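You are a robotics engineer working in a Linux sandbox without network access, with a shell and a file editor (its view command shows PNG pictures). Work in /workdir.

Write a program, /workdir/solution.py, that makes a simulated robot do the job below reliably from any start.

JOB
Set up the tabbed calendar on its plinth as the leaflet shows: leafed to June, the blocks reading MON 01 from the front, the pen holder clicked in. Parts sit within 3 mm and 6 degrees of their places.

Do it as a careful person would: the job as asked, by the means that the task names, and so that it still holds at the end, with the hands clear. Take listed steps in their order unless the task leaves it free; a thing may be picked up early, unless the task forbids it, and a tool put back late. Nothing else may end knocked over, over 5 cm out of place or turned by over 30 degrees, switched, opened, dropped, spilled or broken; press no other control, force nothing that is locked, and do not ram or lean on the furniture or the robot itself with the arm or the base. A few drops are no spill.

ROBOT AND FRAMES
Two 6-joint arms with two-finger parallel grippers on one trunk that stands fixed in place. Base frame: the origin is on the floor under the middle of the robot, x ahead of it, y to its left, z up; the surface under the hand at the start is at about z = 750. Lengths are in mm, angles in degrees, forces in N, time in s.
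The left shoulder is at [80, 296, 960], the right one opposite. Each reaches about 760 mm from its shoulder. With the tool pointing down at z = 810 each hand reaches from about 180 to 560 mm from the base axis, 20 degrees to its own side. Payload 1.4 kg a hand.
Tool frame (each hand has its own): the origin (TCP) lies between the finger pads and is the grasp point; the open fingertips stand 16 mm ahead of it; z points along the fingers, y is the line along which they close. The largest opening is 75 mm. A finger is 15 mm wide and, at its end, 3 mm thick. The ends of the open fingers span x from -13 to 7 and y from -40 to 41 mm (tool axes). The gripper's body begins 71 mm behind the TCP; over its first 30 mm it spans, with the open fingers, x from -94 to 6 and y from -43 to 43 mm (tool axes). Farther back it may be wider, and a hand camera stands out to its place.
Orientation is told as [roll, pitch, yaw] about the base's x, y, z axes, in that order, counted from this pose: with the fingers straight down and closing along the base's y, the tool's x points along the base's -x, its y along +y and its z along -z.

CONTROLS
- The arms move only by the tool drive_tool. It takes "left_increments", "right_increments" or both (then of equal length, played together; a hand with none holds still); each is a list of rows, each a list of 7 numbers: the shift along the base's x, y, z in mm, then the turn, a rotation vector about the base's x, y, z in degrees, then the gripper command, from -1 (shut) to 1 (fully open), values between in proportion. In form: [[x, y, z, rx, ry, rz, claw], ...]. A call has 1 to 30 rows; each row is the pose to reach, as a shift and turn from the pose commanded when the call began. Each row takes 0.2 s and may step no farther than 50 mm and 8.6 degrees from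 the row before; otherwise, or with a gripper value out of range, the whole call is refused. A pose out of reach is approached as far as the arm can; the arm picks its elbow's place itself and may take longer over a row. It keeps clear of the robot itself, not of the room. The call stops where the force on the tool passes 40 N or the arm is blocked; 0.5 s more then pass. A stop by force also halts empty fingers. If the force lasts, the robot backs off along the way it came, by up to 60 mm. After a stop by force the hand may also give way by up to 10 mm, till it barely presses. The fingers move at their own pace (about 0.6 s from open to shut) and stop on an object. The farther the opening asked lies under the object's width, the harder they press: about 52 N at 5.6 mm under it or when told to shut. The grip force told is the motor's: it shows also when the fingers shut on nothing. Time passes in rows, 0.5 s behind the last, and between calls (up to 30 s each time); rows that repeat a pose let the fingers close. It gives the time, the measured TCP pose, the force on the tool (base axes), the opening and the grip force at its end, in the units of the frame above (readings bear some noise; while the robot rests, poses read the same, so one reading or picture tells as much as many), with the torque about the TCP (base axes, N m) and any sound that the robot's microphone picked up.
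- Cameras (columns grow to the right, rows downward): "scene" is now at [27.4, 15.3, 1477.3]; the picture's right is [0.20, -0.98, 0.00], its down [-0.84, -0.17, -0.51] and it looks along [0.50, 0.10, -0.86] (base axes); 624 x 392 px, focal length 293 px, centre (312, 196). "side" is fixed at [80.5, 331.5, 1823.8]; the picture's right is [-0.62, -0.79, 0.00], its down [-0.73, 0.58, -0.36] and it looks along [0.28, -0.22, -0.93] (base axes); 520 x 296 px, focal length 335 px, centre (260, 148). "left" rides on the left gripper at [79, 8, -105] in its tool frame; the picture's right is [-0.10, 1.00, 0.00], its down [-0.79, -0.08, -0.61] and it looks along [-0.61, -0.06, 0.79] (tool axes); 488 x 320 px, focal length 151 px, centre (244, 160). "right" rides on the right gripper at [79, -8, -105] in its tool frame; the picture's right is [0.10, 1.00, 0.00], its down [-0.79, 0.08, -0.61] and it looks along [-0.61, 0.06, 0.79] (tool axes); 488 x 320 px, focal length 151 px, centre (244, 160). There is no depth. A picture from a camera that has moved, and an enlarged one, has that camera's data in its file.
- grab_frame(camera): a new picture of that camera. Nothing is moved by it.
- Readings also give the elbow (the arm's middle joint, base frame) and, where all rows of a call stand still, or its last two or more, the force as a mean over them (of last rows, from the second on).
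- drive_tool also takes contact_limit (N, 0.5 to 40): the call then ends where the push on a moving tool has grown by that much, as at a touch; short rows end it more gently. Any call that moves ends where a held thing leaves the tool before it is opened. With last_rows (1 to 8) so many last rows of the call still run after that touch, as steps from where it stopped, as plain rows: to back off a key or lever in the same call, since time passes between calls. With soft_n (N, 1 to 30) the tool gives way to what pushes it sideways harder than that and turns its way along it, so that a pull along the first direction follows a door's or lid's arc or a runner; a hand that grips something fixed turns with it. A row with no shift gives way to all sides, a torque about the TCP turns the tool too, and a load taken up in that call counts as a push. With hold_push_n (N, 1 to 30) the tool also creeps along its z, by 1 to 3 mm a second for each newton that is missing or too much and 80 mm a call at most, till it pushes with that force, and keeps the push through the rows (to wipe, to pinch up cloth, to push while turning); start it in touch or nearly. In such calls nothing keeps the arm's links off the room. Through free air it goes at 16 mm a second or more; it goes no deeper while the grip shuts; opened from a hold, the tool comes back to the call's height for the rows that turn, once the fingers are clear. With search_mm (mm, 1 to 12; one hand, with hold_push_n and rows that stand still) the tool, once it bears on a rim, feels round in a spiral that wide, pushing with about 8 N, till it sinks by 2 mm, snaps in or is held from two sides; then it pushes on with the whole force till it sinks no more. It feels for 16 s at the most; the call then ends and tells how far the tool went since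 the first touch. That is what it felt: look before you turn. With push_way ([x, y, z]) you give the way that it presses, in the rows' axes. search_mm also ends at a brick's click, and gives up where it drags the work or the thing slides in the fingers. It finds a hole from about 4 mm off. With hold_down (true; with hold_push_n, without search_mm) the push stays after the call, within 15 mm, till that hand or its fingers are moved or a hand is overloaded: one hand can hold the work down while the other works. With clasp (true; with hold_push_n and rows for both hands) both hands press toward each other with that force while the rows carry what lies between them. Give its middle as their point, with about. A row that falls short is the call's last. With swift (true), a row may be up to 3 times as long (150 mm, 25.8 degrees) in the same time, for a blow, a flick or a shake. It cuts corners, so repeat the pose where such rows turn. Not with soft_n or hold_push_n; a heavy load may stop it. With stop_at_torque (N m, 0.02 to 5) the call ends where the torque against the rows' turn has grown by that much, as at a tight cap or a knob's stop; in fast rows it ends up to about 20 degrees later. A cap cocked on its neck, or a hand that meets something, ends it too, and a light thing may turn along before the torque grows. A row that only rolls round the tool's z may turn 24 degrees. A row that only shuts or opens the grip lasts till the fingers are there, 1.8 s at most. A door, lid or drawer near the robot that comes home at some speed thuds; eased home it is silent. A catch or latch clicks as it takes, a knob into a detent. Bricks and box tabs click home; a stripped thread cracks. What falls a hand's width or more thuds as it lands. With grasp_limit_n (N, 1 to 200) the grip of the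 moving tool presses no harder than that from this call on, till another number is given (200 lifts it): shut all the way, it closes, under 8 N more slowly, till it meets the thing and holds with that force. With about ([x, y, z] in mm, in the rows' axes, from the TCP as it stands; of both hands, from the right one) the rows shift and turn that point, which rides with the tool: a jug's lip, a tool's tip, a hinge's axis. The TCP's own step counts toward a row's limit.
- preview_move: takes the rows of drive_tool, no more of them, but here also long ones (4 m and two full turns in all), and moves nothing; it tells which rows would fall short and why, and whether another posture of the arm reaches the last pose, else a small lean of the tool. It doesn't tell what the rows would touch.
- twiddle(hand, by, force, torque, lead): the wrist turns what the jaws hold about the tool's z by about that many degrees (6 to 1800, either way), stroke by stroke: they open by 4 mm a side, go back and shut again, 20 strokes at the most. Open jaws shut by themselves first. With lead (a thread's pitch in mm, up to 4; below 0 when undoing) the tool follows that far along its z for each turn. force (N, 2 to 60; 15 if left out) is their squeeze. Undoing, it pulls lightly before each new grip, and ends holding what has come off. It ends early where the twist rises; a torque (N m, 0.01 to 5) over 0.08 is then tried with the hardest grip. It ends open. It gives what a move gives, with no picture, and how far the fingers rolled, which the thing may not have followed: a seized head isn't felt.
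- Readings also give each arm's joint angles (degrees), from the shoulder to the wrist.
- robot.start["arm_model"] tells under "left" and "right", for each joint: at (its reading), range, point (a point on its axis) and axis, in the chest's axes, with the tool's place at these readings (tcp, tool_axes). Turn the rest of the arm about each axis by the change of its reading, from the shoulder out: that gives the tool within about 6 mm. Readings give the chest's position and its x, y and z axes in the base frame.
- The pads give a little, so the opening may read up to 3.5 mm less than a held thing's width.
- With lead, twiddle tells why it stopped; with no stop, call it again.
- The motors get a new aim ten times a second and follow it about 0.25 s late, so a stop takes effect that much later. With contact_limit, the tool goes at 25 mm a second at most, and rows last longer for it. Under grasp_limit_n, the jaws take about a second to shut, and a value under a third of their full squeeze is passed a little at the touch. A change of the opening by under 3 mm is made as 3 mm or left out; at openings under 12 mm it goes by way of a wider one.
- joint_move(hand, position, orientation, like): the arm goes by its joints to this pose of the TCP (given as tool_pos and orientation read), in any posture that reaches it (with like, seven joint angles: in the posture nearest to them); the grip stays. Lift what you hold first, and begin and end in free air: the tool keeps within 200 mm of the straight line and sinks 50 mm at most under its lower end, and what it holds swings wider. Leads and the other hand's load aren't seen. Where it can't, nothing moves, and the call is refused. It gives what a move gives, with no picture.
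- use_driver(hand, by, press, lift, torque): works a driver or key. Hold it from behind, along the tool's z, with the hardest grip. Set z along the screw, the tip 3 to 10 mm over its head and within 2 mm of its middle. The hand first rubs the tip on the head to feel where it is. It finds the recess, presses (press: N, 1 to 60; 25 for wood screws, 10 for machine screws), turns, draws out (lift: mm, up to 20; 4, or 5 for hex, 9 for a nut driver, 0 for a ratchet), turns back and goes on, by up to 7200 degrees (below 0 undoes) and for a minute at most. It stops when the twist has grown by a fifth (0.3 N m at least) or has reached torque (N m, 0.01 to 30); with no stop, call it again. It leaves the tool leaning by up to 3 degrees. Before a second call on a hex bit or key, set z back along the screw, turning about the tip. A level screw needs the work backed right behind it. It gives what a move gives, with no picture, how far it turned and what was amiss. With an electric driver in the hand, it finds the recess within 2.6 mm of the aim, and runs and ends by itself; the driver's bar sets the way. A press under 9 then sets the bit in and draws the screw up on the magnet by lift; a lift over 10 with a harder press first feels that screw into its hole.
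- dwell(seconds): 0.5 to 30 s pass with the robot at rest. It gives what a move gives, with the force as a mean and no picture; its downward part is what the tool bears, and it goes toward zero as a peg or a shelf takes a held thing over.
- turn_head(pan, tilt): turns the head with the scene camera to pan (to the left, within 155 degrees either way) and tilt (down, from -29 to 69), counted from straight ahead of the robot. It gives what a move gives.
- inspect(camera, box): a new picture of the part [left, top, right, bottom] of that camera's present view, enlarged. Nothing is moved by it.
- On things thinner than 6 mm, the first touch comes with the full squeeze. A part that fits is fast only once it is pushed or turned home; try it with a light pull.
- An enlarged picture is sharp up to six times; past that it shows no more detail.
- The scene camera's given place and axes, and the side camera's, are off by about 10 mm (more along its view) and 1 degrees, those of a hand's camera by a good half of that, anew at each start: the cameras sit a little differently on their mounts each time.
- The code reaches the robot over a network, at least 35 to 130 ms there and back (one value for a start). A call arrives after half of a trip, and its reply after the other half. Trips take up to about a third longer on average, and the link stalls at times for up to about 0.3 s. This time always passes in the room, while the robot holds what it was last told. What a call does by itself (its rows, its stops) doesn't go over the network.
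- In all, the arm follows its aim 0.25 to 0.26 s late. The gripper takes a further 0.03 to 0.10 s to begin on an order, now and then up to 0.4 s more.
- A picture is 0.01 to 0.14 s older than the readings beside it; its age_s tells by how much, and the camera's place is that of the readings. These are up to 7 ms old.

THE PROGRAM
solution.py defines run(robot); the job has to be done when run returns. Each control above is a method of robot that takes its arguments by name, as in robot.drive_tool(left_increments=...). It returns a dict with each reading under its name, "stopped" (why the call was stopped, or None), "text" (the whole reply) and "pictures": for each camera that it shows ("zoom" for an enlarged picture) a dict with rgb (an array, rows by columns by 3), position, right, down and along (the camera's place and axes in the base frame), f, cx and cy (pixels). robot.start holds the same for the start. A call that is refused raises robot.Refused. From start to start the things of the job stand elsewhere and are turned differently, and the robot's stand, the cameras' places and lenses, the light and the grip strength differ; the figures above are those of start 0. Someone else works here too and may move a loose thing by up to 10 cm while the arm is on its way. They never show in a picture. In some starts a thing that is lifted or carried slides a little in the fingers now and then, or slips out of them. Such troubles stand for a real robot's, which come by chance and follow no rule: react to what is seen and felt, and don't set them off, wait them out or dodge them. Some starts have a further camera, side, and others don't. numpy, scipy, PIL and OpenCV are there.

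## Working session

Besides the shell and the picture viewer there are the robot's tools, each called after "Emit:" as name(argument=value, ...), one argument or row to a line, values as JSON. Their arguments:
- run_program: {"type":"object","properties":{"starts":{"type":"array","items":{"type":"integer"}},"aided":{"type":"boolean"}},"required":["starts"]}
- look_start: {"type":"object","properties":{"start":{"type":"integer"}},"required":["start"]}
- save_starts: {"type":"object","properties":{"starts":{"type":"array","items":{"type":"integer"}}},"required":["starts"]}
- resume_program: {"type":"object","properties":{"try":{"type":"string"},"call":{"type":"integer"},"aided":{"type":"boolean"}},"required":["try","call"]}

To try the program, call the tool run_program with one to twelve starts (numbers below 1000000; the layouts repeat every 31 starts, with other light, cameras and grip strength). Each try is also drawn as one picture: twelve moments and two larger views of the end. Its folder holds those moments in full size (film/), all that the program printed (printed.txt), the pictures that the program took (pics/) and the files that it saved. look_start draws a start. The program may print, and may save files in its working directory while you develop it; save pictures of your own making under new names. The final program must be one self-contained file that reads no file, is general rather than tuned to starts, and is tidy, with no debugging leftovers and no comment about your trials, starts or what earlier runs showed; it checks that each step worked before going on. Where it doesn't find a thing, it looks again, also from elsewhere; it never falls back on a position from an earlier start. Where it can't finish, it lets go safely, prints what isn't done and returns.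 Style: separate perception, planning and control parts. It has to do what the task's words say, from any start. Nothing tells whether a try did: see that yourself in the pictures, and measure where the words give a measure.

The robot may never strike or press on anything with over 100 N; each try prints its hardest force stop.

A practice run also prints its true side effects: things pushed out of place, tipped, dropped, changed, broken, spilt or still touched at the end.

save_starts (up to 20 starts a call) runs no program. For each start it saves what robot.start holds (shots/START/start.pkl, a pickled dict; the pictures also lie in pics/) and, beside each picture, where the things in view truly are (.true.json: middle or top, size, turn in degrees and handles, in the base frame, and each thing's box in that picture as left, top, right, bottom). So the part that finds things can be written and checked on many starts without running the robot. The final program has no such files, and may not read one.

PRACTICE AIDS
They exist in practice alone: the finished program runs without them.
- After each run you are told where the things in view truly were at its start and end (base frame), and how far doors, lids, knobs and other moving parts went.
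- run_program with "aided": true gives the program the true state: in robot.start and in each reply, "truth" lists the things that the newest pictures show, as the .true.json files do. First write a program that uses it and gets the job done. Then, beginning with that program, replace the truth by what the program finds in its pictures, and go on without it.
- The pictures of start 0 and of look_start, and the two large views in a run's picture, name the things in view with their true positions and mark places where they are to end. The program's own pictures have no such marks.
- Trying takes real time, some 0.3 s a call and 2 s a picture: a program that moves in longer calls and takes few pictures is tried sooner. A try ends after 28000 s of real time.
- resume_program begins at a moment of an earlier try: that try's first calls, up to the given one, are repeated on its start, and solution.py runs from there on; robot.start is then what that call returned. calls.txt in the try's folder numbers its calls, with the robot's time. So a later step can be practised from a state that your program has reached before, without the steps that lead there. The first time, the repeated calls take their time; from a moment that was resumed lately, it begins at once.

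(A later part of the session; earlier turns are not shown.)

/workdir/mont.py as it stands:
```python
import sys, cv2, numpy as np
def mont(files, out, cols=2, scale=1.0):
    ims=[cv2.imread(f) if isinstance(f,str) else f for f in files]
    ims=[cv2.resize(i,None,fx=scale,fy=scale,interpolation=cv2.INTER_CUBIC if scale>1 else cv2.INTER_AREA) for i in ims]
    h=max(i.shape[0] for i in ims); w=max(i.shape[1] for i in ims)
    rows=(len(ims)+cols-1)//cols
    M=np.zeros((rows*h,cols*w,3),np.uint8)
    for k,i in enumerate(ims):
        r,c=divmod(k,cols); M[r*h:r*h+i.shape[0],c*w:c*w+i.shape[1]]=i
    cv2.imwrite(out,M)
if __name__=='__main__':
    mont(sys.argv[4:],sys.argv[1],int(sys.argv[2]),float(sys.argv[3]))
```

View /tmp/a.png

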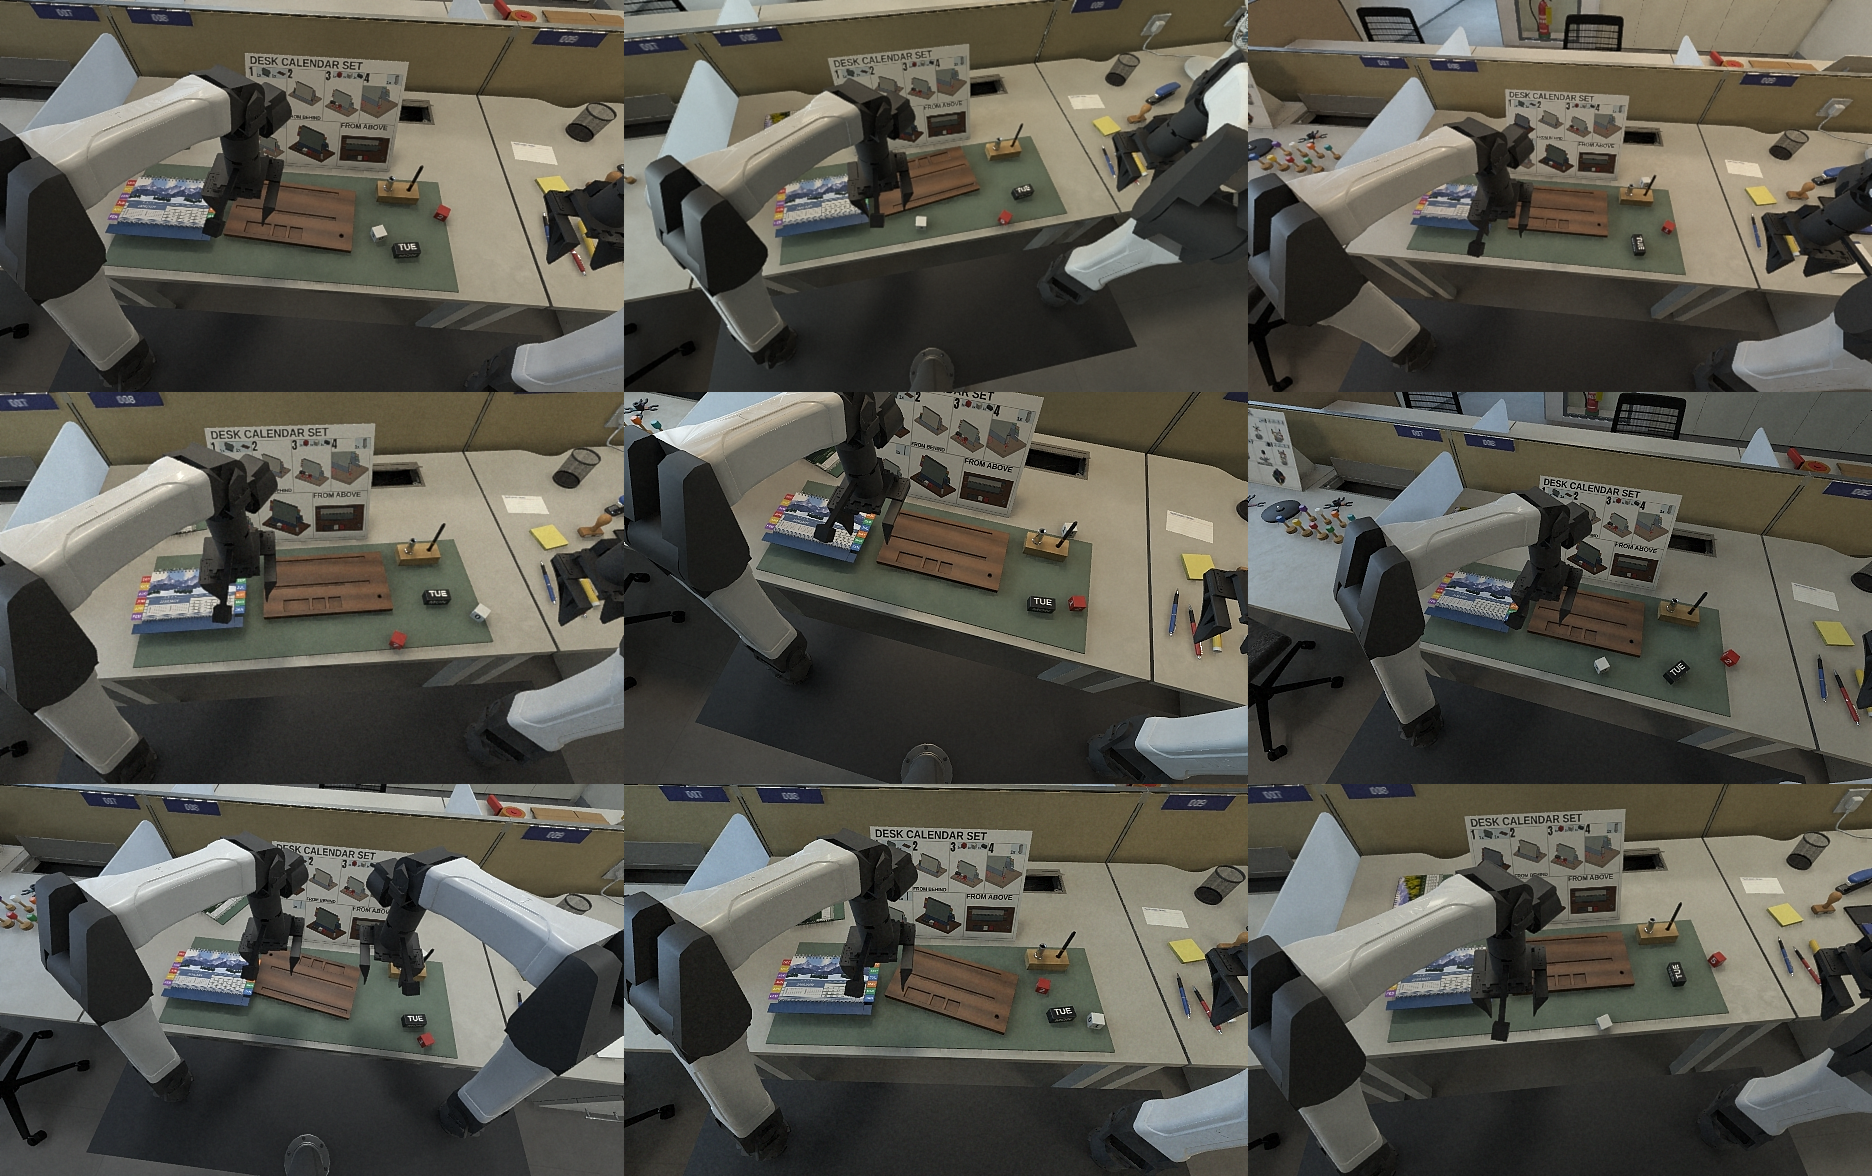

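View /workdir/runs/002_start0/film.png

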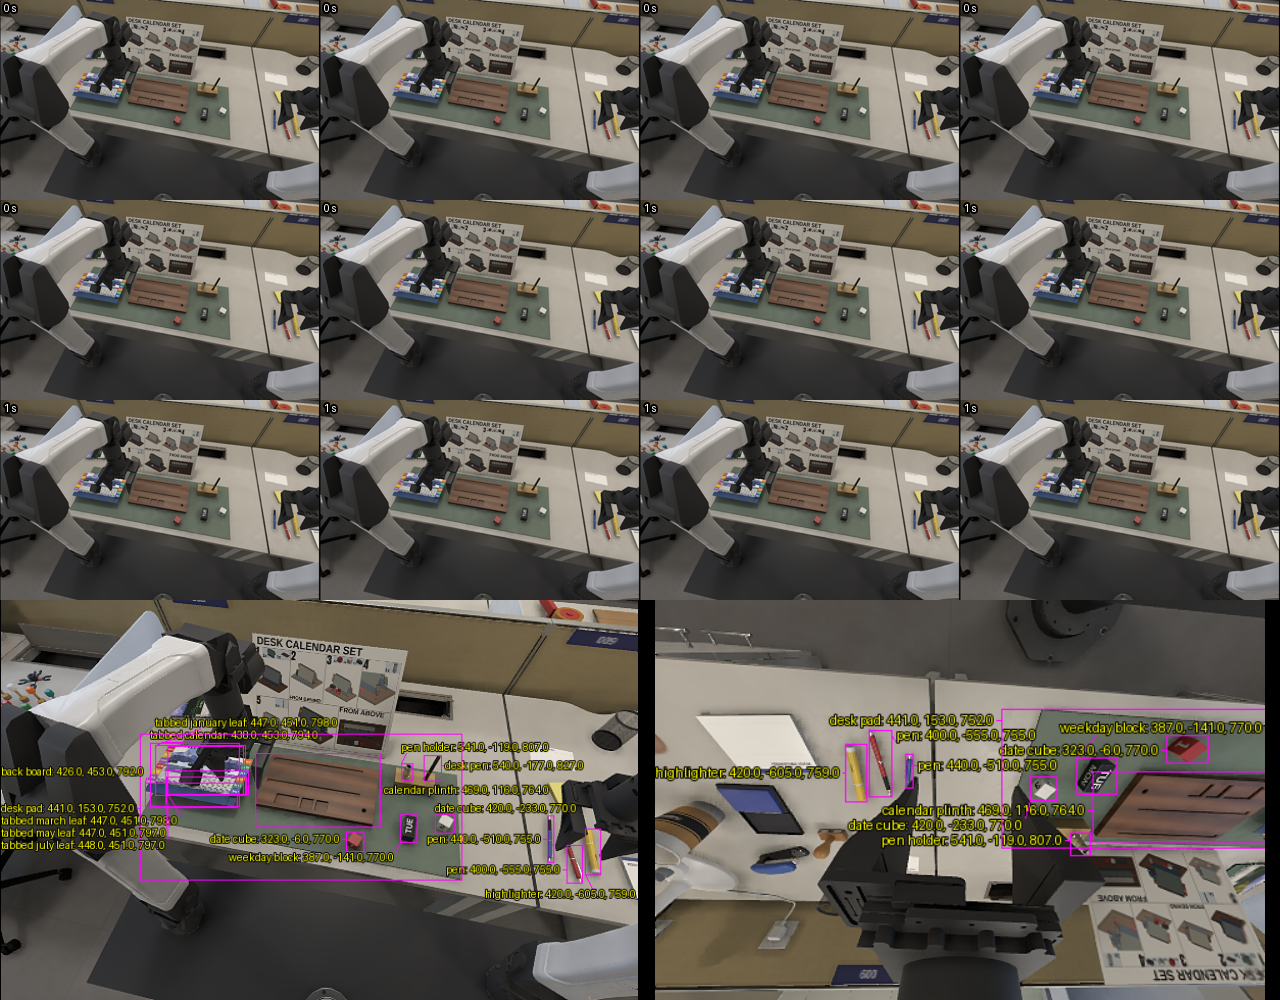

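```bash
cd /workdir; mkdir -p dev; cat > dev/kin.py <<'E'
import numpy as np
from scipy.spatial.transform import Rotation as Rot
DOWN=np.diag([-1.,1.,-1.])
def unit(v):
    v=np.asarray(v,float); return v/np.linalg.norm(v)
def rot(axis,deg): return Rot.from_rotvec(unit(axis)*np.radians(deg)).as_matrix()
def rx(a): return rot([1,0,0],a)
def ry(a): return rot([0,1,0],a)
def rz(a): return rot([0,0,1],a)
def rotvec(R): return np.degrees(Rot.from_matrix(R).as_rotvec())
def from_rotvec(v): return Rot.from_rotvec(np.radians(v)).as_matrix()
def from_rpy(rpy): return Rot.from_euler('xyz',rpy,degrees=True).as_matrix()@DOWN
def to_rpy(R): return Rot.from_matrix(R@DOWN).as_euler('xyz',degrees=True)
def pose(R=None,p=(0,0,0)):
    T=np.eye(4)
    if R is not None: T[:3,:3]=R
    T[:3,3]=p; return T
def inv(T):
    return pose(T[:3,:3].T,-T[:3,:3].T@T[:3,3])
def apply(T,P): return np.asarray(P,float)@T[:3,:3].T+T[:3,3]
def axes(z,y):
    z=unit(z); y=np.asarray(y,float); y=unit(y-z*(y@z)); return np.column_stack([np.cross(y,z),y,z])
class Kin:
    J=[0,1,3,4,5,6]
    def __init__(s,model,chest=(0,0,960)):
        s.at=np.array(model['at'])[s.J]; s.range=np.array(model['range'])[s.J]
        s.point=np.array(model['point'])[s.J]+chest; s.axis=np.array([unit(model['axis'][j]) for j in s.J])
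        A=np.array(model['tool_axes']); u,_,v=np.linalg.svd(A.T)
        s.T0=pose(u@v,np.array(model['tcp'])+chest)
        s.K=[np.array([[0,-a[2],a[1]],[a[2],0,-a[0]],[-a[1],a[0],0]]) for a in s.axis]
    def chain(s,q):
        R=np.eye(3);p=np.zeros(3);P=[];A=[]
        for i in range(6):
            P.append(R@s.point[i]+p);A.append(R@s.axis[i])
            a=np.radians(q[i]-s.at[i]);K=s.K[i]
            Ri=np.eye(3)+np.sin(a)*K+(1-np.cos(a))*K@K
            p=p+R@(s.point[i]-Ri@s.point[i]);R=R@Ri
        return pose(R,p)@s.T0,np.array(P),np.array(A)
    def fk(s,q): return s.chain(q)[0]
    def ik(s,T,q0=None,it=60):
        q=np.array(s.at if q0 is None else q0,float)
        for _ in range(it):
            F,P,A=s.chain(q)
            e=np.r_[T[:3,3]-F[:3,3],200*Rot.from_matrix(T[:3,:3]@F[:3,:3].T).as_rotvec()]
            if np.linalg.norm(e)<0.05: break
            Jm=np.vstack([np.cross(A,F[:3,3]-P).T,200*A.T])
            d=np.degrees(Jm.T@np.linalg.solve(Jm@Jm.T+25*np.eye(6),e))
            d*=min(1,20/max(abs(d).max(),1e-9))
            q=np.clip(q+d,s.range[:,0],s.range[:,1])
        return q,np.linalg.norm(e)
    def margin(s,T,q0=None):
        q,e=s.ik(T,q0)
        return (-e if e>1 else min((q-s.range[:,0]).min(),(s.range[:,1]-q).min())),q
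E
cat > dev/base.py <<'E'
import sys; sys.path.insert(0,'/workdir/dev')
from kin import *
np.set_printoptions(precision=1,suppress=True,linewidth=200)
class Arm:
    def __init__(s,bot,name):
        s.bot=bot;s.name=name;s.cmd=s.read();s.claw=np.clip(bot.last[name+'_gripper_width']/37.5-1,-1,1)
    def read(s):
        r=s.bot.last;return pose(from_rpy(r[s.name+'_orientation']),r[s.name+'_tool_pos'])
    def get(s,k): return np.array(s.bot.last[s.name+'_'+k])
    def rows(s,Ts,claws):
        return [list(map(float,np.r_[T[:3,3]-s.cmd[:3,3],rotvec(T[:3,:3]@s.cmd[:3,:3].T),c])) for T,c in zip(Ts,claws)]
    def line(s,A,B,mm=40,deg=8):
        v=rotvec(B[:3,:3]@A[:3,:3].T);d=B[:3,3]-A[:3,3]
        n=int(max(1,np.ceil(np.linalg.norm(d)/mm),np.ceil(np.linalg.norm(v)/deg)))
        return [pose(from_rotvec(v*k/n)@A[:3,:3],A[:3,3]+d*k/n) for k in range(1,n+1)]
    def follow(s,Ts,claw=None,**kw):
        if claw is not None: s.claw=float(claw)
        for i in range(0,len(Ts),18):
            part=Ts[i:i+18]
            r=s.bot.call('drive_tool',**{s.name+'_increments':s.rows(part,[s.claw]*len(part))},**kw)
            if r['stopped']:
                print('STOP',s.name,r['stopped']); s.cmd=s.read(); return r
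            s.cmd=part[-1].copy()
        return r
    def move(s,T,claw=None,mm=40,deg=8,**kw):
        return s.follow(s.line(s.cmd,T,mm,deg),claw,**kw)
    def grip(s,width,**kw):
        return s.follow([s.cmd],np.clip(width/37.5-1,-1,1),**kw)
    def err(s):
        T=s.read();return T[:3,3]-s.cmd[:3,3],rotvec(T[:3,:3]@s.cmd[:3,:3].T)
    def show(s,tag=''):
        print(tag,s.name,'pos',s.get('tool_pos'),'err',*s.err(),'F',s.get('force'),'w',s.get('gripper_width'),'q',s.get('joint angles'))
class Bot:
    def __init__(s,robot):
        s.robot=robot;s.last=dict(robot.start);s.L=Arm(s,'left');s.R=Arm(s,'right')
    def call(s,name,**kw):
        r=getattr(s.robot,name)(**kw);s.last.update(r);return r
    def zoom(s,cam,box): return s.call('inspect',camera=cam,box=[int(b) for b in box])['pictures']['zoom']
    def frame(s,cam): return s.call('grab_frame',camera=cam)['pictures'][cam]
    def truth(s,name): return [t for t in s.last.get('truth',[]) if t['name']==name]
def cam_tool(name):
    sg=1 if name=='left' else -1
    R=np.array([[-0.0969*sg,0.9953,0],[-0.7857,-0.0792*sg,-0.6135],[-0.611,-0.0562*sg,0.7896]]).T
    u,_,v=np.linalg.svd(R);return pose(u@v,[79,8*sg,-105])
def look_pose(name,eye,target,up):
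    z=unit(np.array(target,float)-eye);C=pose(axes(z,up),eye)
    return C@inv(cam_tool(name))
E
cat > /tmp/t.py <<'E'
import sys,pickle; sys.path.insert(0,'/workdir/dev')
from base import *
s=pickle.load(open('/workdir/shots/0/start.pkl','rb'))
print(s.keys())
for n in ['left','right']:
    K=Kin(s['arm_model'][n]); print(K.fk(K.at))
    p=s['pictures'][n]; C=pose(np.column_stack([p['right'],p['down'],p['along']]),p['position'])
    T=pose(from_rpy(s[n+'_orientation']),s[n+'_tool_pos'])
    with np.printoptions(precision=4): print(inv(T)@C)
K=Kin(s['arm_model']['left'])
for pit in [0,-30,-60,-90]:
  for x in [200,300,400,500,600]:
    print(pit,x,K.margin(pose(ry(pit)@DOWN,[x,400,800])))
E
python3 /tmp/t.py
```

```text
dict_keys(['stopped', 'text', 'clock', 'left_tool_pos', 'left_orientation', 'left_force', 'left_ft_torque', 'left_gripper_width', 'left_grip_force', 'left_joint angles', 'left_elbow', 'right_tool_pos', 'right_orientation', 'right_force', 'right_ft_torque', 'right_gripper_width', 'right_grip_force', 'right_joint angles', 'right_elbow', 'chest position', 'chest axes', 'head pan, tilt', 'pictures', 'arm_model'])
[[  -1.    -0.     0.   310.5]
 [  -0.     1.     0.   244.4]
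 [  -0.     0.    -1.  1000.1]
 [   0.     0.     0.     1. ]]
[[  -0.0969   -0.7868   -0.6096   79.3189]
 [   0.9953   -0.0771   -0.059     8.3624]
 [  -0.0006   -0.6124    0.7905 -103.81  ]
 [   0.        0.        0.        1.    ]]
[[  -1.     0.    -0.   296.6]
 [   0.     1.    -0.  -408.7]
 [   0.    -0.    -1.   974.7]
 [   0.     0.     0.     1. ]]
[[   0.0972   -0.7874   -0.6087   77.7747]
 [   0.9953    0.0764    0.06     -7.7418]
 [  -0.0008   -0.6116    0.7912 -106.0736]
 [   0.        0.        0.        1.    ]]
0 200 (np.float64(28.143764006964176), array([-28.5,   3.5, 146.9,  29.7,  90. , -28.5]))
0 300 (np.float64(50.18689507070859), array([-19.4,  20.4, 124.8,  34.8,  90. , -19.4]))
0 400 (np.float64(42.63737140000948), array([-14.6,  37.4,  97.2,  45.4,  90. , -14.6]))
0 500 (np.float64(23.964183636925696), array([-11.7,  59.6,  56.4,  64. ,  90. , -11.7]))
0 600 (np.float64(-55.628883866174114), array([-9.7, 74.1, 29.4, 74.5, 90. , -9.8]))
-30 200 (np.float64(7.419255011434899), array([-46.5, -20.9, 167.6,  11.6,  68.7, -42.4]))
-30 300 (np.float64(22.034505202461304), array([-27.2,   0.4, 153. ,  -0.6,  76.8, -24. ]))
-30 400 (np.float64(43.125082651749125), array([-18.7,  17.6, 131.9,   1.8,  80.8, -16.4]))
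-30 500 (np.float64(69.11467695313665), array([-14.2,  33.9, 105.9,  11. ,  83. , -12.4]))
-30 600 (np.float64(61.48070476271599), array([-11.4,  53.4,  70.6,  26.5,  84.3,  -9.9]))
-60 200 (np.float64(-32.57595180544308), array([-79.8, -11.6, 175. ,  -4.2,  31.5, -70.3]))
-60 300 (np.float64(-17.79430461100637), array([-40.3,  12.4, 175. , -62.3,  55.9, -23. ]))
-60 400 (np.float64(16.64349544146674), array([-24.6,  21.4, 158.4, -57.3,  68.8, -12.9]))
-60 500 (np.float64(39.12642647611068), array([-17.5,  31.4, 135.9, -46.1,  74.9,  -8.9]))
-60 600 (np.float64(55.432208982509444), array([-13.5,  43.7, 109.6, -32.6,  78.4,  -6.8]))
-90 200 (np.float64(-219.38528017203114), array([-102.7,   54.8,  148.8,   65.8,   12.7, -118. ]))
-90 300 (np.float64(-372.40256343793527), array([-55.2,  88.9, 175. , -88. ,  34.7,  -0.8]))
-90 400 (np.float64(-284.09693419798805), array([-30. ,  59.3, 175. , -88. ,  59.9,  -0. ]))
-90 500 (np.float64(-139.8039405313702), array([-20.1,  57. , 147. , -88. ,  69.9,  -0. ]))
-90 600 (np.float64(-8.056622000224452), array([-15. ,  60.9, 118.6, -88. ,  75. ,   0. ]))
```

```bash
cd /workdir; cat > solution.py <<'E'
import sys,os; sys.path.insert(0,'/workdir/dev')
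from base import *
def run(robot):
    print(os.getcwd())
    b=Bot(robot);L,R=b.L,b.R
    r=L.move(pose(ry(-45)@DOWN,[400,453,900]))
    print(r.keys()); print(r['text'][:1500])
    L.show()
    b.frame('left')
    r=L.move(pose(ry(-62)@DOWN,[330+50,453,860]))
    L.show()
    L.move(pose(rz(-40)@ry(-40)@DOWN,[300,640,900]))
    L.show()
    L.move(pose(rz(-70)@ry(-55)@DOWN,[380,660,820]))
    L.show()
    b.frame('left')
    b.zoom('scene',[135,130,250,210])
    R.move(pose(DOWN,[380,-180,850]))
    R.show()
    b.frame('right')
    b.zoom('right',[180,40,400,180])
    R.move(pose(rz(60)@ry(-20)@DOWN,[390,-230,840]))
    R.show()
    b.frame('right')
    b.zoom('right',[150,40,370,180])
    R.move(pose(rz(60)@ry(-20)@DOWN,[390,-130,900]))
    R.move(pose(rz(80)@ry(-60)@DOWN,[420,150,840]))
    R.show()
    b.frame('right')
    b.frame('scene')
E
```

```text
(no output)
```

Emit:
run_program(
  starts=[0],
)

```text
start 0: the program ran to its end; ended at 15 s after 17 calls; force stops 0; side effects: none; picture: runs/003_start0/film.png
truly, at the start (base frame, mm): calendar plinth middle [469.0, 116.0, 764.0], turned -90.0 degrees; date cube middle [420.0, -233.0, 770.0], turned 65.0 degrees; tabbed calendar middle [438.0, 453.0, 794.0], turned -90.0 degrees; weekday block middle [387.0, -141.0, 770.0], turned -3.0 degrees; date cube middle [323.0, -6.0, 770.0], turned -24.0 degrees; desk pen middle [540.0, -177.0, 827.0], turned -90.0 degrees; pen holder middle [541.0, -119.0, 807.0], turned -90.0 degrees; pen middle [440.0, -510.0, 755.0], turned -10.0 degrees; pen middle [400.0, -555.0, 755.0], turned 5.0 degrees; desk pad middle [441.0, 153.0, 752.0], turned -90.0 degrees; back board middle [426.0, 453.0, 792.0], turned to -0.0 degrees (shut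 0.0, open 28.0); highlighter middle [420.0, -605.0, 759.0], turned -4.0 degrees; tabbed january leaf middle [447.0, 451.0, 798.0], turned to -0.0 degrees (shut 0.0, open 329.0); tabbed march leaf middle [447.0, 451.0, 798.0], turned to -0.0 degrees (shut 0.0, open 329.0); tabbed may leaf middle [447.0, 451.0, 797.0], turned to -0.0 degrees (shut 0.0, open 329.0); tabbed july leaf middle [448.0, 451.0, 797.0], turned to -0.0 degrees (shut 0.0, open 329.0)
truly, at the end (base frame, mm): calendar plinth middle [469.0, 116.0, 764.0], turned -90.0 degrees; date cube middle [342.0, -189.0, 770.0], turned 67.0 degrees; tabbed calendar middle [438.0, 453.0, 794.0], turned -90.0 degrees; weekday block middle [387.0, -141.0, 770.0], turned -3.0 degrees; date cube middle [323.0, -6.0, 770.0], turned -24.0 degrees; desk pen middle [540.0, -177.0, 827.0], turned -90.0 degrees; pen holder middle [541.0, -119.0, 807.0], turned -90.0 degrees; desk pad middle [441.0, 153.0, 752.0], turned -90.0 degrees; back board middle [426.0, 453.0, 792.0], turned to -0.0 degrees (shut 0.0, open 28.0); tabbed february leaf middle [447.0, 455.0, 798.0], turned to -0.0 degrees (shut 0.0, open 329.0); tabbed april leaf middle [447.0, 455.0, 798.0], turned to -0.0 degrees (shut 0.0, open 329.0); tabbed june leaf middle [447.0, 455.0, 797.0], turned to -0.0 degrees (shut 0.0, open 329.0); tabbed august leaf middle [448.0, 455.0, 797.0], turned to -0.0 degrees (shut 0.0, open 329.0); tabbed october leaf middle [448.0, 455.0, 796.0], turned to -0.0 degrees (shut 0.0, open 329.0); tabbed december leaf middle [448.0, 455.0, 796.0], turned to -0.0 degrees (shut 0.0, open 329.0); tabbed january leaf middle [447.0, 451.0, 798.0], turned to -0.0 degrees (shut 0.0, open 329.0)
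truly, parts that move: back board turns from 0 (shut) to 28 (open) degrees: -0 at the start, -0 to -0 on the way, -0 at the end; tabbed january leaf turns from 0 (shut) to 329 (open) degrees: -0 at the start, -0 to -0 on the way, -0 at the end; tabbed march leaf turns from 0 (shut) to 329 (open) degrees: -0 at the start, -0 to -0 on the way, -0 at the end; tabbed may leaf turns from 0 (shut) to 329 (open) degrees: -0 at the start, -0 to -0 on the way, -0 at the end; tabbed july leaf turns from 0 (shut) to 329 (open) degrees: -0 at the start, -0 to -0 on the way, -0 at the end; tabbed february leaf turns from 0 (shut) to 329 (open) degrees: -0 at the start, -0 to -0 on the way, -0 at the end; tabbed april leaf turns from 0 (shut) to 329 (open) degrees: -0 at the start, -0 to -0 on the way, -0 at the end; tabbed june leaf turns from 0 (shut) to 329 (open) degrees: -0 at the start, -0 to -0 on the way, -0 at the end
/workdir/runs/003_start0
dict_keys(['stopped', 'text', 'clock', 'left_tool_pos', 'left_orientation', 'left_force', 'left_ft_torque', 'left_gripper_width', 'left_grip_force', 'left_joint angles', 'left_elbow', 'right_tool_pos', 'right_orientation', 'right_force', 'right_ft_torque', 'right_gripper_width', 'right_grip_force', 'right_joint angles', 'right_elbow', "left joints allow a turn about the tool's z of", 'chest position', 'chest axes', 'head pan, tilt', 'pictures'])
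clock: 2.0
left_tool_pos: [400.3, 454.4, 904.5]
left_orientation: [0.5, -45.1, 0.0]
left_force: [-1.3, -1.5, 2.0]
left_ft_torque: [-0.06, 0.06, 0.08]
left_gripper_width: 75.1
left_grip_force: 0.0
left_joint angles: [-31.0, 0.7, 0.0, 130.2, 8.2, 69.1, -22.9]
left_elbow: [80.1, 311.9, 1224.1]
right_tool_pos: [296.7, -408.4, 974.6]
right_orientation: [-0.2, 0.0, -0.2]
right_force: [1.3, -0.5, 0.2]
right_ft_torque: [0.01, 0.02, 0.01]
right_gripper_width: 75.1
right_grip_force: 0.1
right_joint angles: [-21.1, 6.2, 0.0, 99.2, 74.5, 90.2, -20.9]
right_elbow: [105.2, -317.1, 1222.0]
left joints allow a turn about the tool's z of: [90.0, -150.0]
chest position: [0.1, 0.2, 959.9]
chest axes: [[1.0, 0.0, 0.0], [0.0, 1.0, 0.0], [0.0, 0.0, 1.0]]
head pan, tilt: [11.7, 59.4]
 left pos [400.3 454.4 904.5] err [0.3 1.4 4.5] [ 0.4 -0.1  0.4] F [-1.3 -1.5  2. ] w 75.1 q [-31.    0.7   0.  130.2   8.2  69.1 -22.9]
 left pos [381.6 454.8 862.4] err [1.6 1.8 2.4] [ 0.7 -0.1 -0.1] F [1.3 0.1 3.5] w 75.1 q [-38.1   3.7   0.  153.7 -33.6  57.3 -20.8]
 left pos [304.  637.2 903.3] err [ 4.  -2.8  3.3] [-0.  -0.5  0.1] F [-2.3 -7.4 -1. ] w 75.1 q [ -64.1   40.4    0.    70.2   80.7   51.  -108.1]
 left pos [313.7 644.9 885.2] err [-66.3 -15.1  65.2] [10.6  7.  24.5] F [-1.6 -3.5 -0.7] w 75.1 q [ -63.8   48.9    0.    60.5   87.5   50.5 -115.1]
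 right pos [ 377.6 -182.7  852.3] err [-2.4 -2.7  2.3] [ 0.1  0.3 -0.1] F [-5.2 -1.9 -0.4] w 75.1 q [17.9 29.2  0.  97.5 53.6 89.8 17.9]
 right pos [ 390.9 -229.8  837.8] err [ 0.9  0.2 -2.2] [-0.6  0.5 -0.4] F [ 3.   1.2 -0.4] w 75.1 q [ 10.2  17.1   0.  117.8  32.4  75.4 -47.8]
 right pos [420.7 144.1 842.6] err [ 0.7 -5.9  2.6] [-0.8  0.1 -0.5] F [-2.1 -2.   0.8] w 75.1 q [ 43.9  43.6   0.   94.5 -11.8  60.  -20.2]
```

```bash
cd /workdir; P=runs/003_start0/pics; ls $P | grep png | tr '\n' ' '; python3 mont.py /tmp/a.png 3 1 $(ls $P/*.png | grep -v 000_)
```

```text
000_left.png 000_right.png 000_scene.png 000_side.png 002_left.png 007_left.png 008_zoom.png 010_right.png 011_zoom.png 014_right.png 015_zoom.png 018_right.png 019_scene.png 
```

View /tmp/a.png

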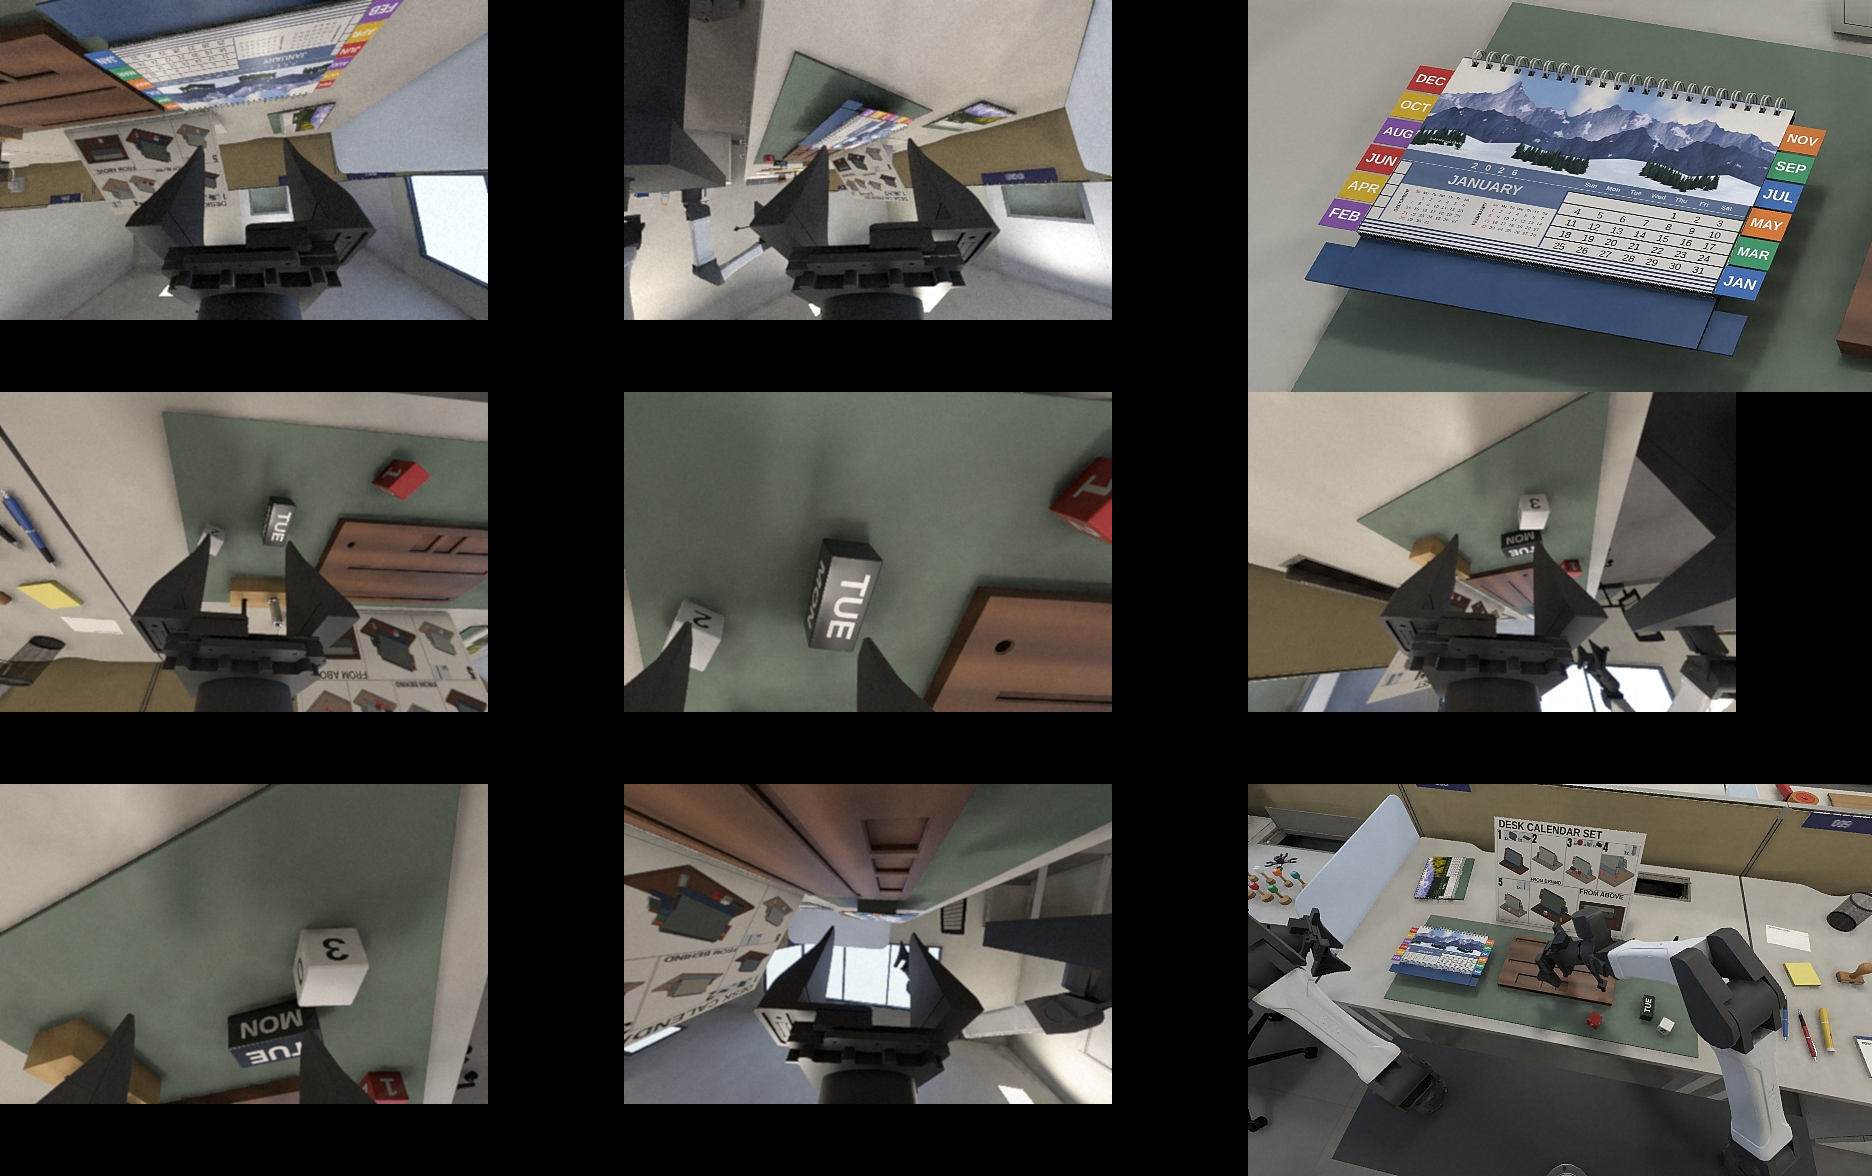

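```bash
cd /workdir; cat >> dev/base.py <<'E'
def cam_T(p): 
    u,_,v=np.linalg.svd(np.column_stack([p['right'],p['down'],p['along']]));return pose(u@v,p['position'])
def proj(p,P,C=None):
    Q=apply(inv(cam_T(p) if C is None else C),P);return Q[...,:2]/Q[...,2:]*p['f']+[p['cx'],p['cy']]
def box_around(p,P,pad=4):
    uv=proj(p,P);h,w=p['rgb'].shape[:2]
    lo=np.clip(uv.min(0)-pad,0,[w-8,h-8]);hi=np.clip(uv.max(0)+pad,8,[w,h])
    return [lo[0],lo[1],hi[0],hi[1]]
def corners(c,s): return np.array([[c[0]+i*s[0]/2,c[1]+j*s[1]/2,c[2]+k*s[2]/2] for i in(-1,1) for j in(-1,1) for k in (-1,1)])
E
cat > solution.py <<'E'
import sys,os; sys.path.insert(0,'/workdir/dev')
from base import *
def run(robot):
    b=Bot(robot);L,R=b.L,b.R
    L.move(pose(DOWN,[200,620,1000]))
    p=b.frame('scene')
    b.zoom('scene',box_around(p,corners([469,116,773],[180,325,0])))
    b.zoom('scene',box_around(p,corners([438,453,794],[180,240,0])))
    R.move(pose(rz(60)@ry(-20)@DOWN,[390,-130,930]))
    R.move(pose(rz(75)@ry(-45)@DOWN,[430,260,880]))
    R.move(pose(rz(75)@ry(-45)@DOWN,[430,310,840]))
    R.show()
    p=b.frame('right')
    b.zoom('right',box_around(p,corners([438,350,780],[200,0,50])))
    b.zoom('right',box_around(p,corners([505,355,794],[50,0,20])))
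    b.zoom('right',box_around(p,corners([370,345,794],[70,0,20])))
    R.move(pose(rz(75)@ry(-10)@DOWN,[430,100,850]))
    p=b.frame('right')
    R.move(pose(rz(0)@ry(-10)@DOWN,[450,100,830]))
    p=b.frame('right')
    b.zoom('right',box_around(p,corners([430,130,773],[100,140,0])))
    R.move(pose(rz(0)@ry(-10)@DOWN,[450,-100,950]))
    R.move(pose(rz(90)@ry(-90)@rz(-90)@DOWN,[350,60,1050]))
    R.show()
    p=b.frame('scene')
    b.zoom('scene',box_around(p,corners([350,-50,1050],[220,260,0])))
    R.move(pose(rz(90)@ry(-90)@DOWN,[350,60,1050]))
    R.show()
    b.zoom('scene',box_around(p,corners([350,-50,1050],[220,260,0])))
    R.grip(0)
    b.zoom('scene',box_around(p,corners([350,-50,1050],[220,260,0])))
    b.frame('right')
E
```

```text
(no output)
```

Emit:
run_program(
  starts=[0],
)

```text
start 0: the program ran to its end; ended at 24 s after 25 calls; force stops 0; side effects: none; picture: runs/004_start0/film.png
truly, at the start (base frame, mm): calendar plinth middle [469.0, 116.0, 764.0], turned -90.0 degrees; date cube middle [420.0, -233.0, 770.0], turned 65.0 degrees; tabbed calendar middle [438.0, 453.0, 794.0], turned -90.0 degrees; weekday block middle [387.0, -141.0, 770.0], turned -3.0 degrees; date cube middle [323.0, -6.0, 770.0], turned -24.0 degrees; desk pen middle [540.0, -177.0, 827.0], turned -90.0 degrees; pen holder middle [541.0, -119.0, 807.0], turned -90.0 degrees; pen middle [440.0, -510.0, 755.0], turned -10.0 degrees; pen middle [400.0, -555.0, 755.0], turned 5.0 degrees; desk pad middle [441.0, 153.0, 752.0], turned -90.0 degrees; back board middle [426.0, 453.0, 792.0], turned to -0.0 degrees (shut 0.0, open 28.0); highlighter middle [420.0, -605.0, 759.0], turned -4.0 degrees; tabbed january leaf middle [447.0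, 451.0, 798.0], turned to -0.0 degrees (shut 0.0, open 329.0); tabbed march leaf middle [447.0, 451.0, 798.0], turned to -0.0 degrees (shut 0.0, open 329.0); tabbed may leaf middle [447.0, 451.0, 797.0], turned to -0.0 degrees (shut 0.0, open 329.0); tabbed july leaf middle [448.0, 451.0, 797.0], turned to -0.0 degrees (shut 0.0, open 329.0)
truly, at the end (base frame, mm): calendar plinth middle [469.0, 116.0, 764.0], turned -90.0 degrees; date cube middle [420.0, -233.0, 770.0], turned 65.0 degrees; tabbed calendar middle [438.0, 453.0, 794.0], turned -90.0 degrees; weekday block middle [387.0, -141.0, 770.0], turned -3.0 degrees; date cube middle [323.0, -6.0, 770.0], turned -24.0 degrees; desk pen middle [540.0, -177.0, 827.0], turned -90.0 degrees; pen holder middle [541.0, -119.0, 807.0], turned -90.0 degrees; back board middle [426.0, 453.0, 792.0], turned to -0.0 degrees (shut 0.0, open 28.0); tabbed february leaf middle [447.0, 455.0, 798.0], turned to -0.0 degrees (shut 0.0, open 329.0); tabbed april leaf middle [447.0, 455.0, 798.0], turned to -0.0 degrees (shut 0.0, open 329.0); tabbed june leaf middle [447.0, 455.0, 797.0], turned to -0.0 degrees (shut 0.0, open 329.0); tabbed august leaf middle [448.0, 455.0, 797.0], turned to -0.0 degrees (shut 0.0, open 329.0); tabbed january leaf middle [447.0, 451.0, 798.0], turned to -0.0 degrees (shut 0.0, open 329.0); tabbed october leaf middle [448.0, 455.0, 796.0], turned to -0.0 degrees (shut 0.0, open 329.0); tabbed march leaf middle [447.0, 451.0, 798.0], turned to -0.0 degrees (shut 0.0, open 329.0); tabbed december leaf middle [448.0, 455.0, 796.0], turned to -0.0 degrees (shut 0.0, open 329.0)
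truly, parts that move: back board turns from 0 (shut) to 28 (open) degrees: -0 at the start, -0 to -0 on the way, -0 at the end; tabbed january leaf turns from 0 (shut) to 329 (open) degrees: -0 at the start, -0 to -0 on the way, -0 at the end; tabbed march leaf turns from 0 (shut) to 329 (open) degrees: -0 at the start, -0 to -0 on the way, -0 at the end; tabbed may leaf turns from 0 (shut) to 329 (open) degrees: -0 at the start, -0 to -0 on the way, -0 at the end; tabbed july leaf turns from 0 (shut) to 329 (open) degrees: -0 at the start, -0 to -0 on the way, -0 at the end; tabbed february leaf turns from 0 (shut) to 329 (open) degrees: -0 at the start, -0 to -0 on the way, -0 at the end; tabbed april leaf turns from 0 (shut) to 329 (open) degrees: -0 at the start, -0 to -0 on the way, -0 at the end; tabbed june leaf turns from 0 (shut) to 329 (open) degrees: -0 at the start, -0 to -0 on the way, -0 at the end
 right pos [429.7 230.1 890.1] err [ -0.3 -79.9  50.1] [-1.2 -0.1 -1.3] F [-0.7 -1.2  0.2] w 75.1 q [ 52.5  72.8   0.   17.9  47.4  75.8 -15.9]
 right pos [ 349.1  -18.  1096. ] err [ -0.9 -78.   46. ] [-0.5  0.1  0.8] F [ 0.1 -0.2  2.5] w 75.1 q [ 19.1   8.7   0.  123.9 -41.1  18.4  88.6]
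 right pos [ 348.7  -18.2 1092.6] err [ -1.3 -78.2  42.6] [-1.8  1.2 -0.5] F [ 2.  -0.7 -0.9] w 75.1 q [ 22.1  -5.1   0.  126.1 -26.3  22.6  -3.2]
```

```bash
cd /workdir; P=runs/004_start0/pics; ls $P | grep png | tr '\n' ' '; python3 mont.py /tmp/a.png 3 1 $(ls $P/*.png | grep -v 000_ | grep -v scene | tail -n +3)
```

```text
000_left.png 000_right.png 000_scene.png 000_side.png 002_scene.png 003_zoom.png 004_zoom.png 009_right.png 010_zoom.png 011_zoom.png 012_zoom.png 014_right.png 017_right.png 018_zoom.png 022_scene.png 023_zoom.png 025_zoom.png 027_zoom.png 028_right.png 
```

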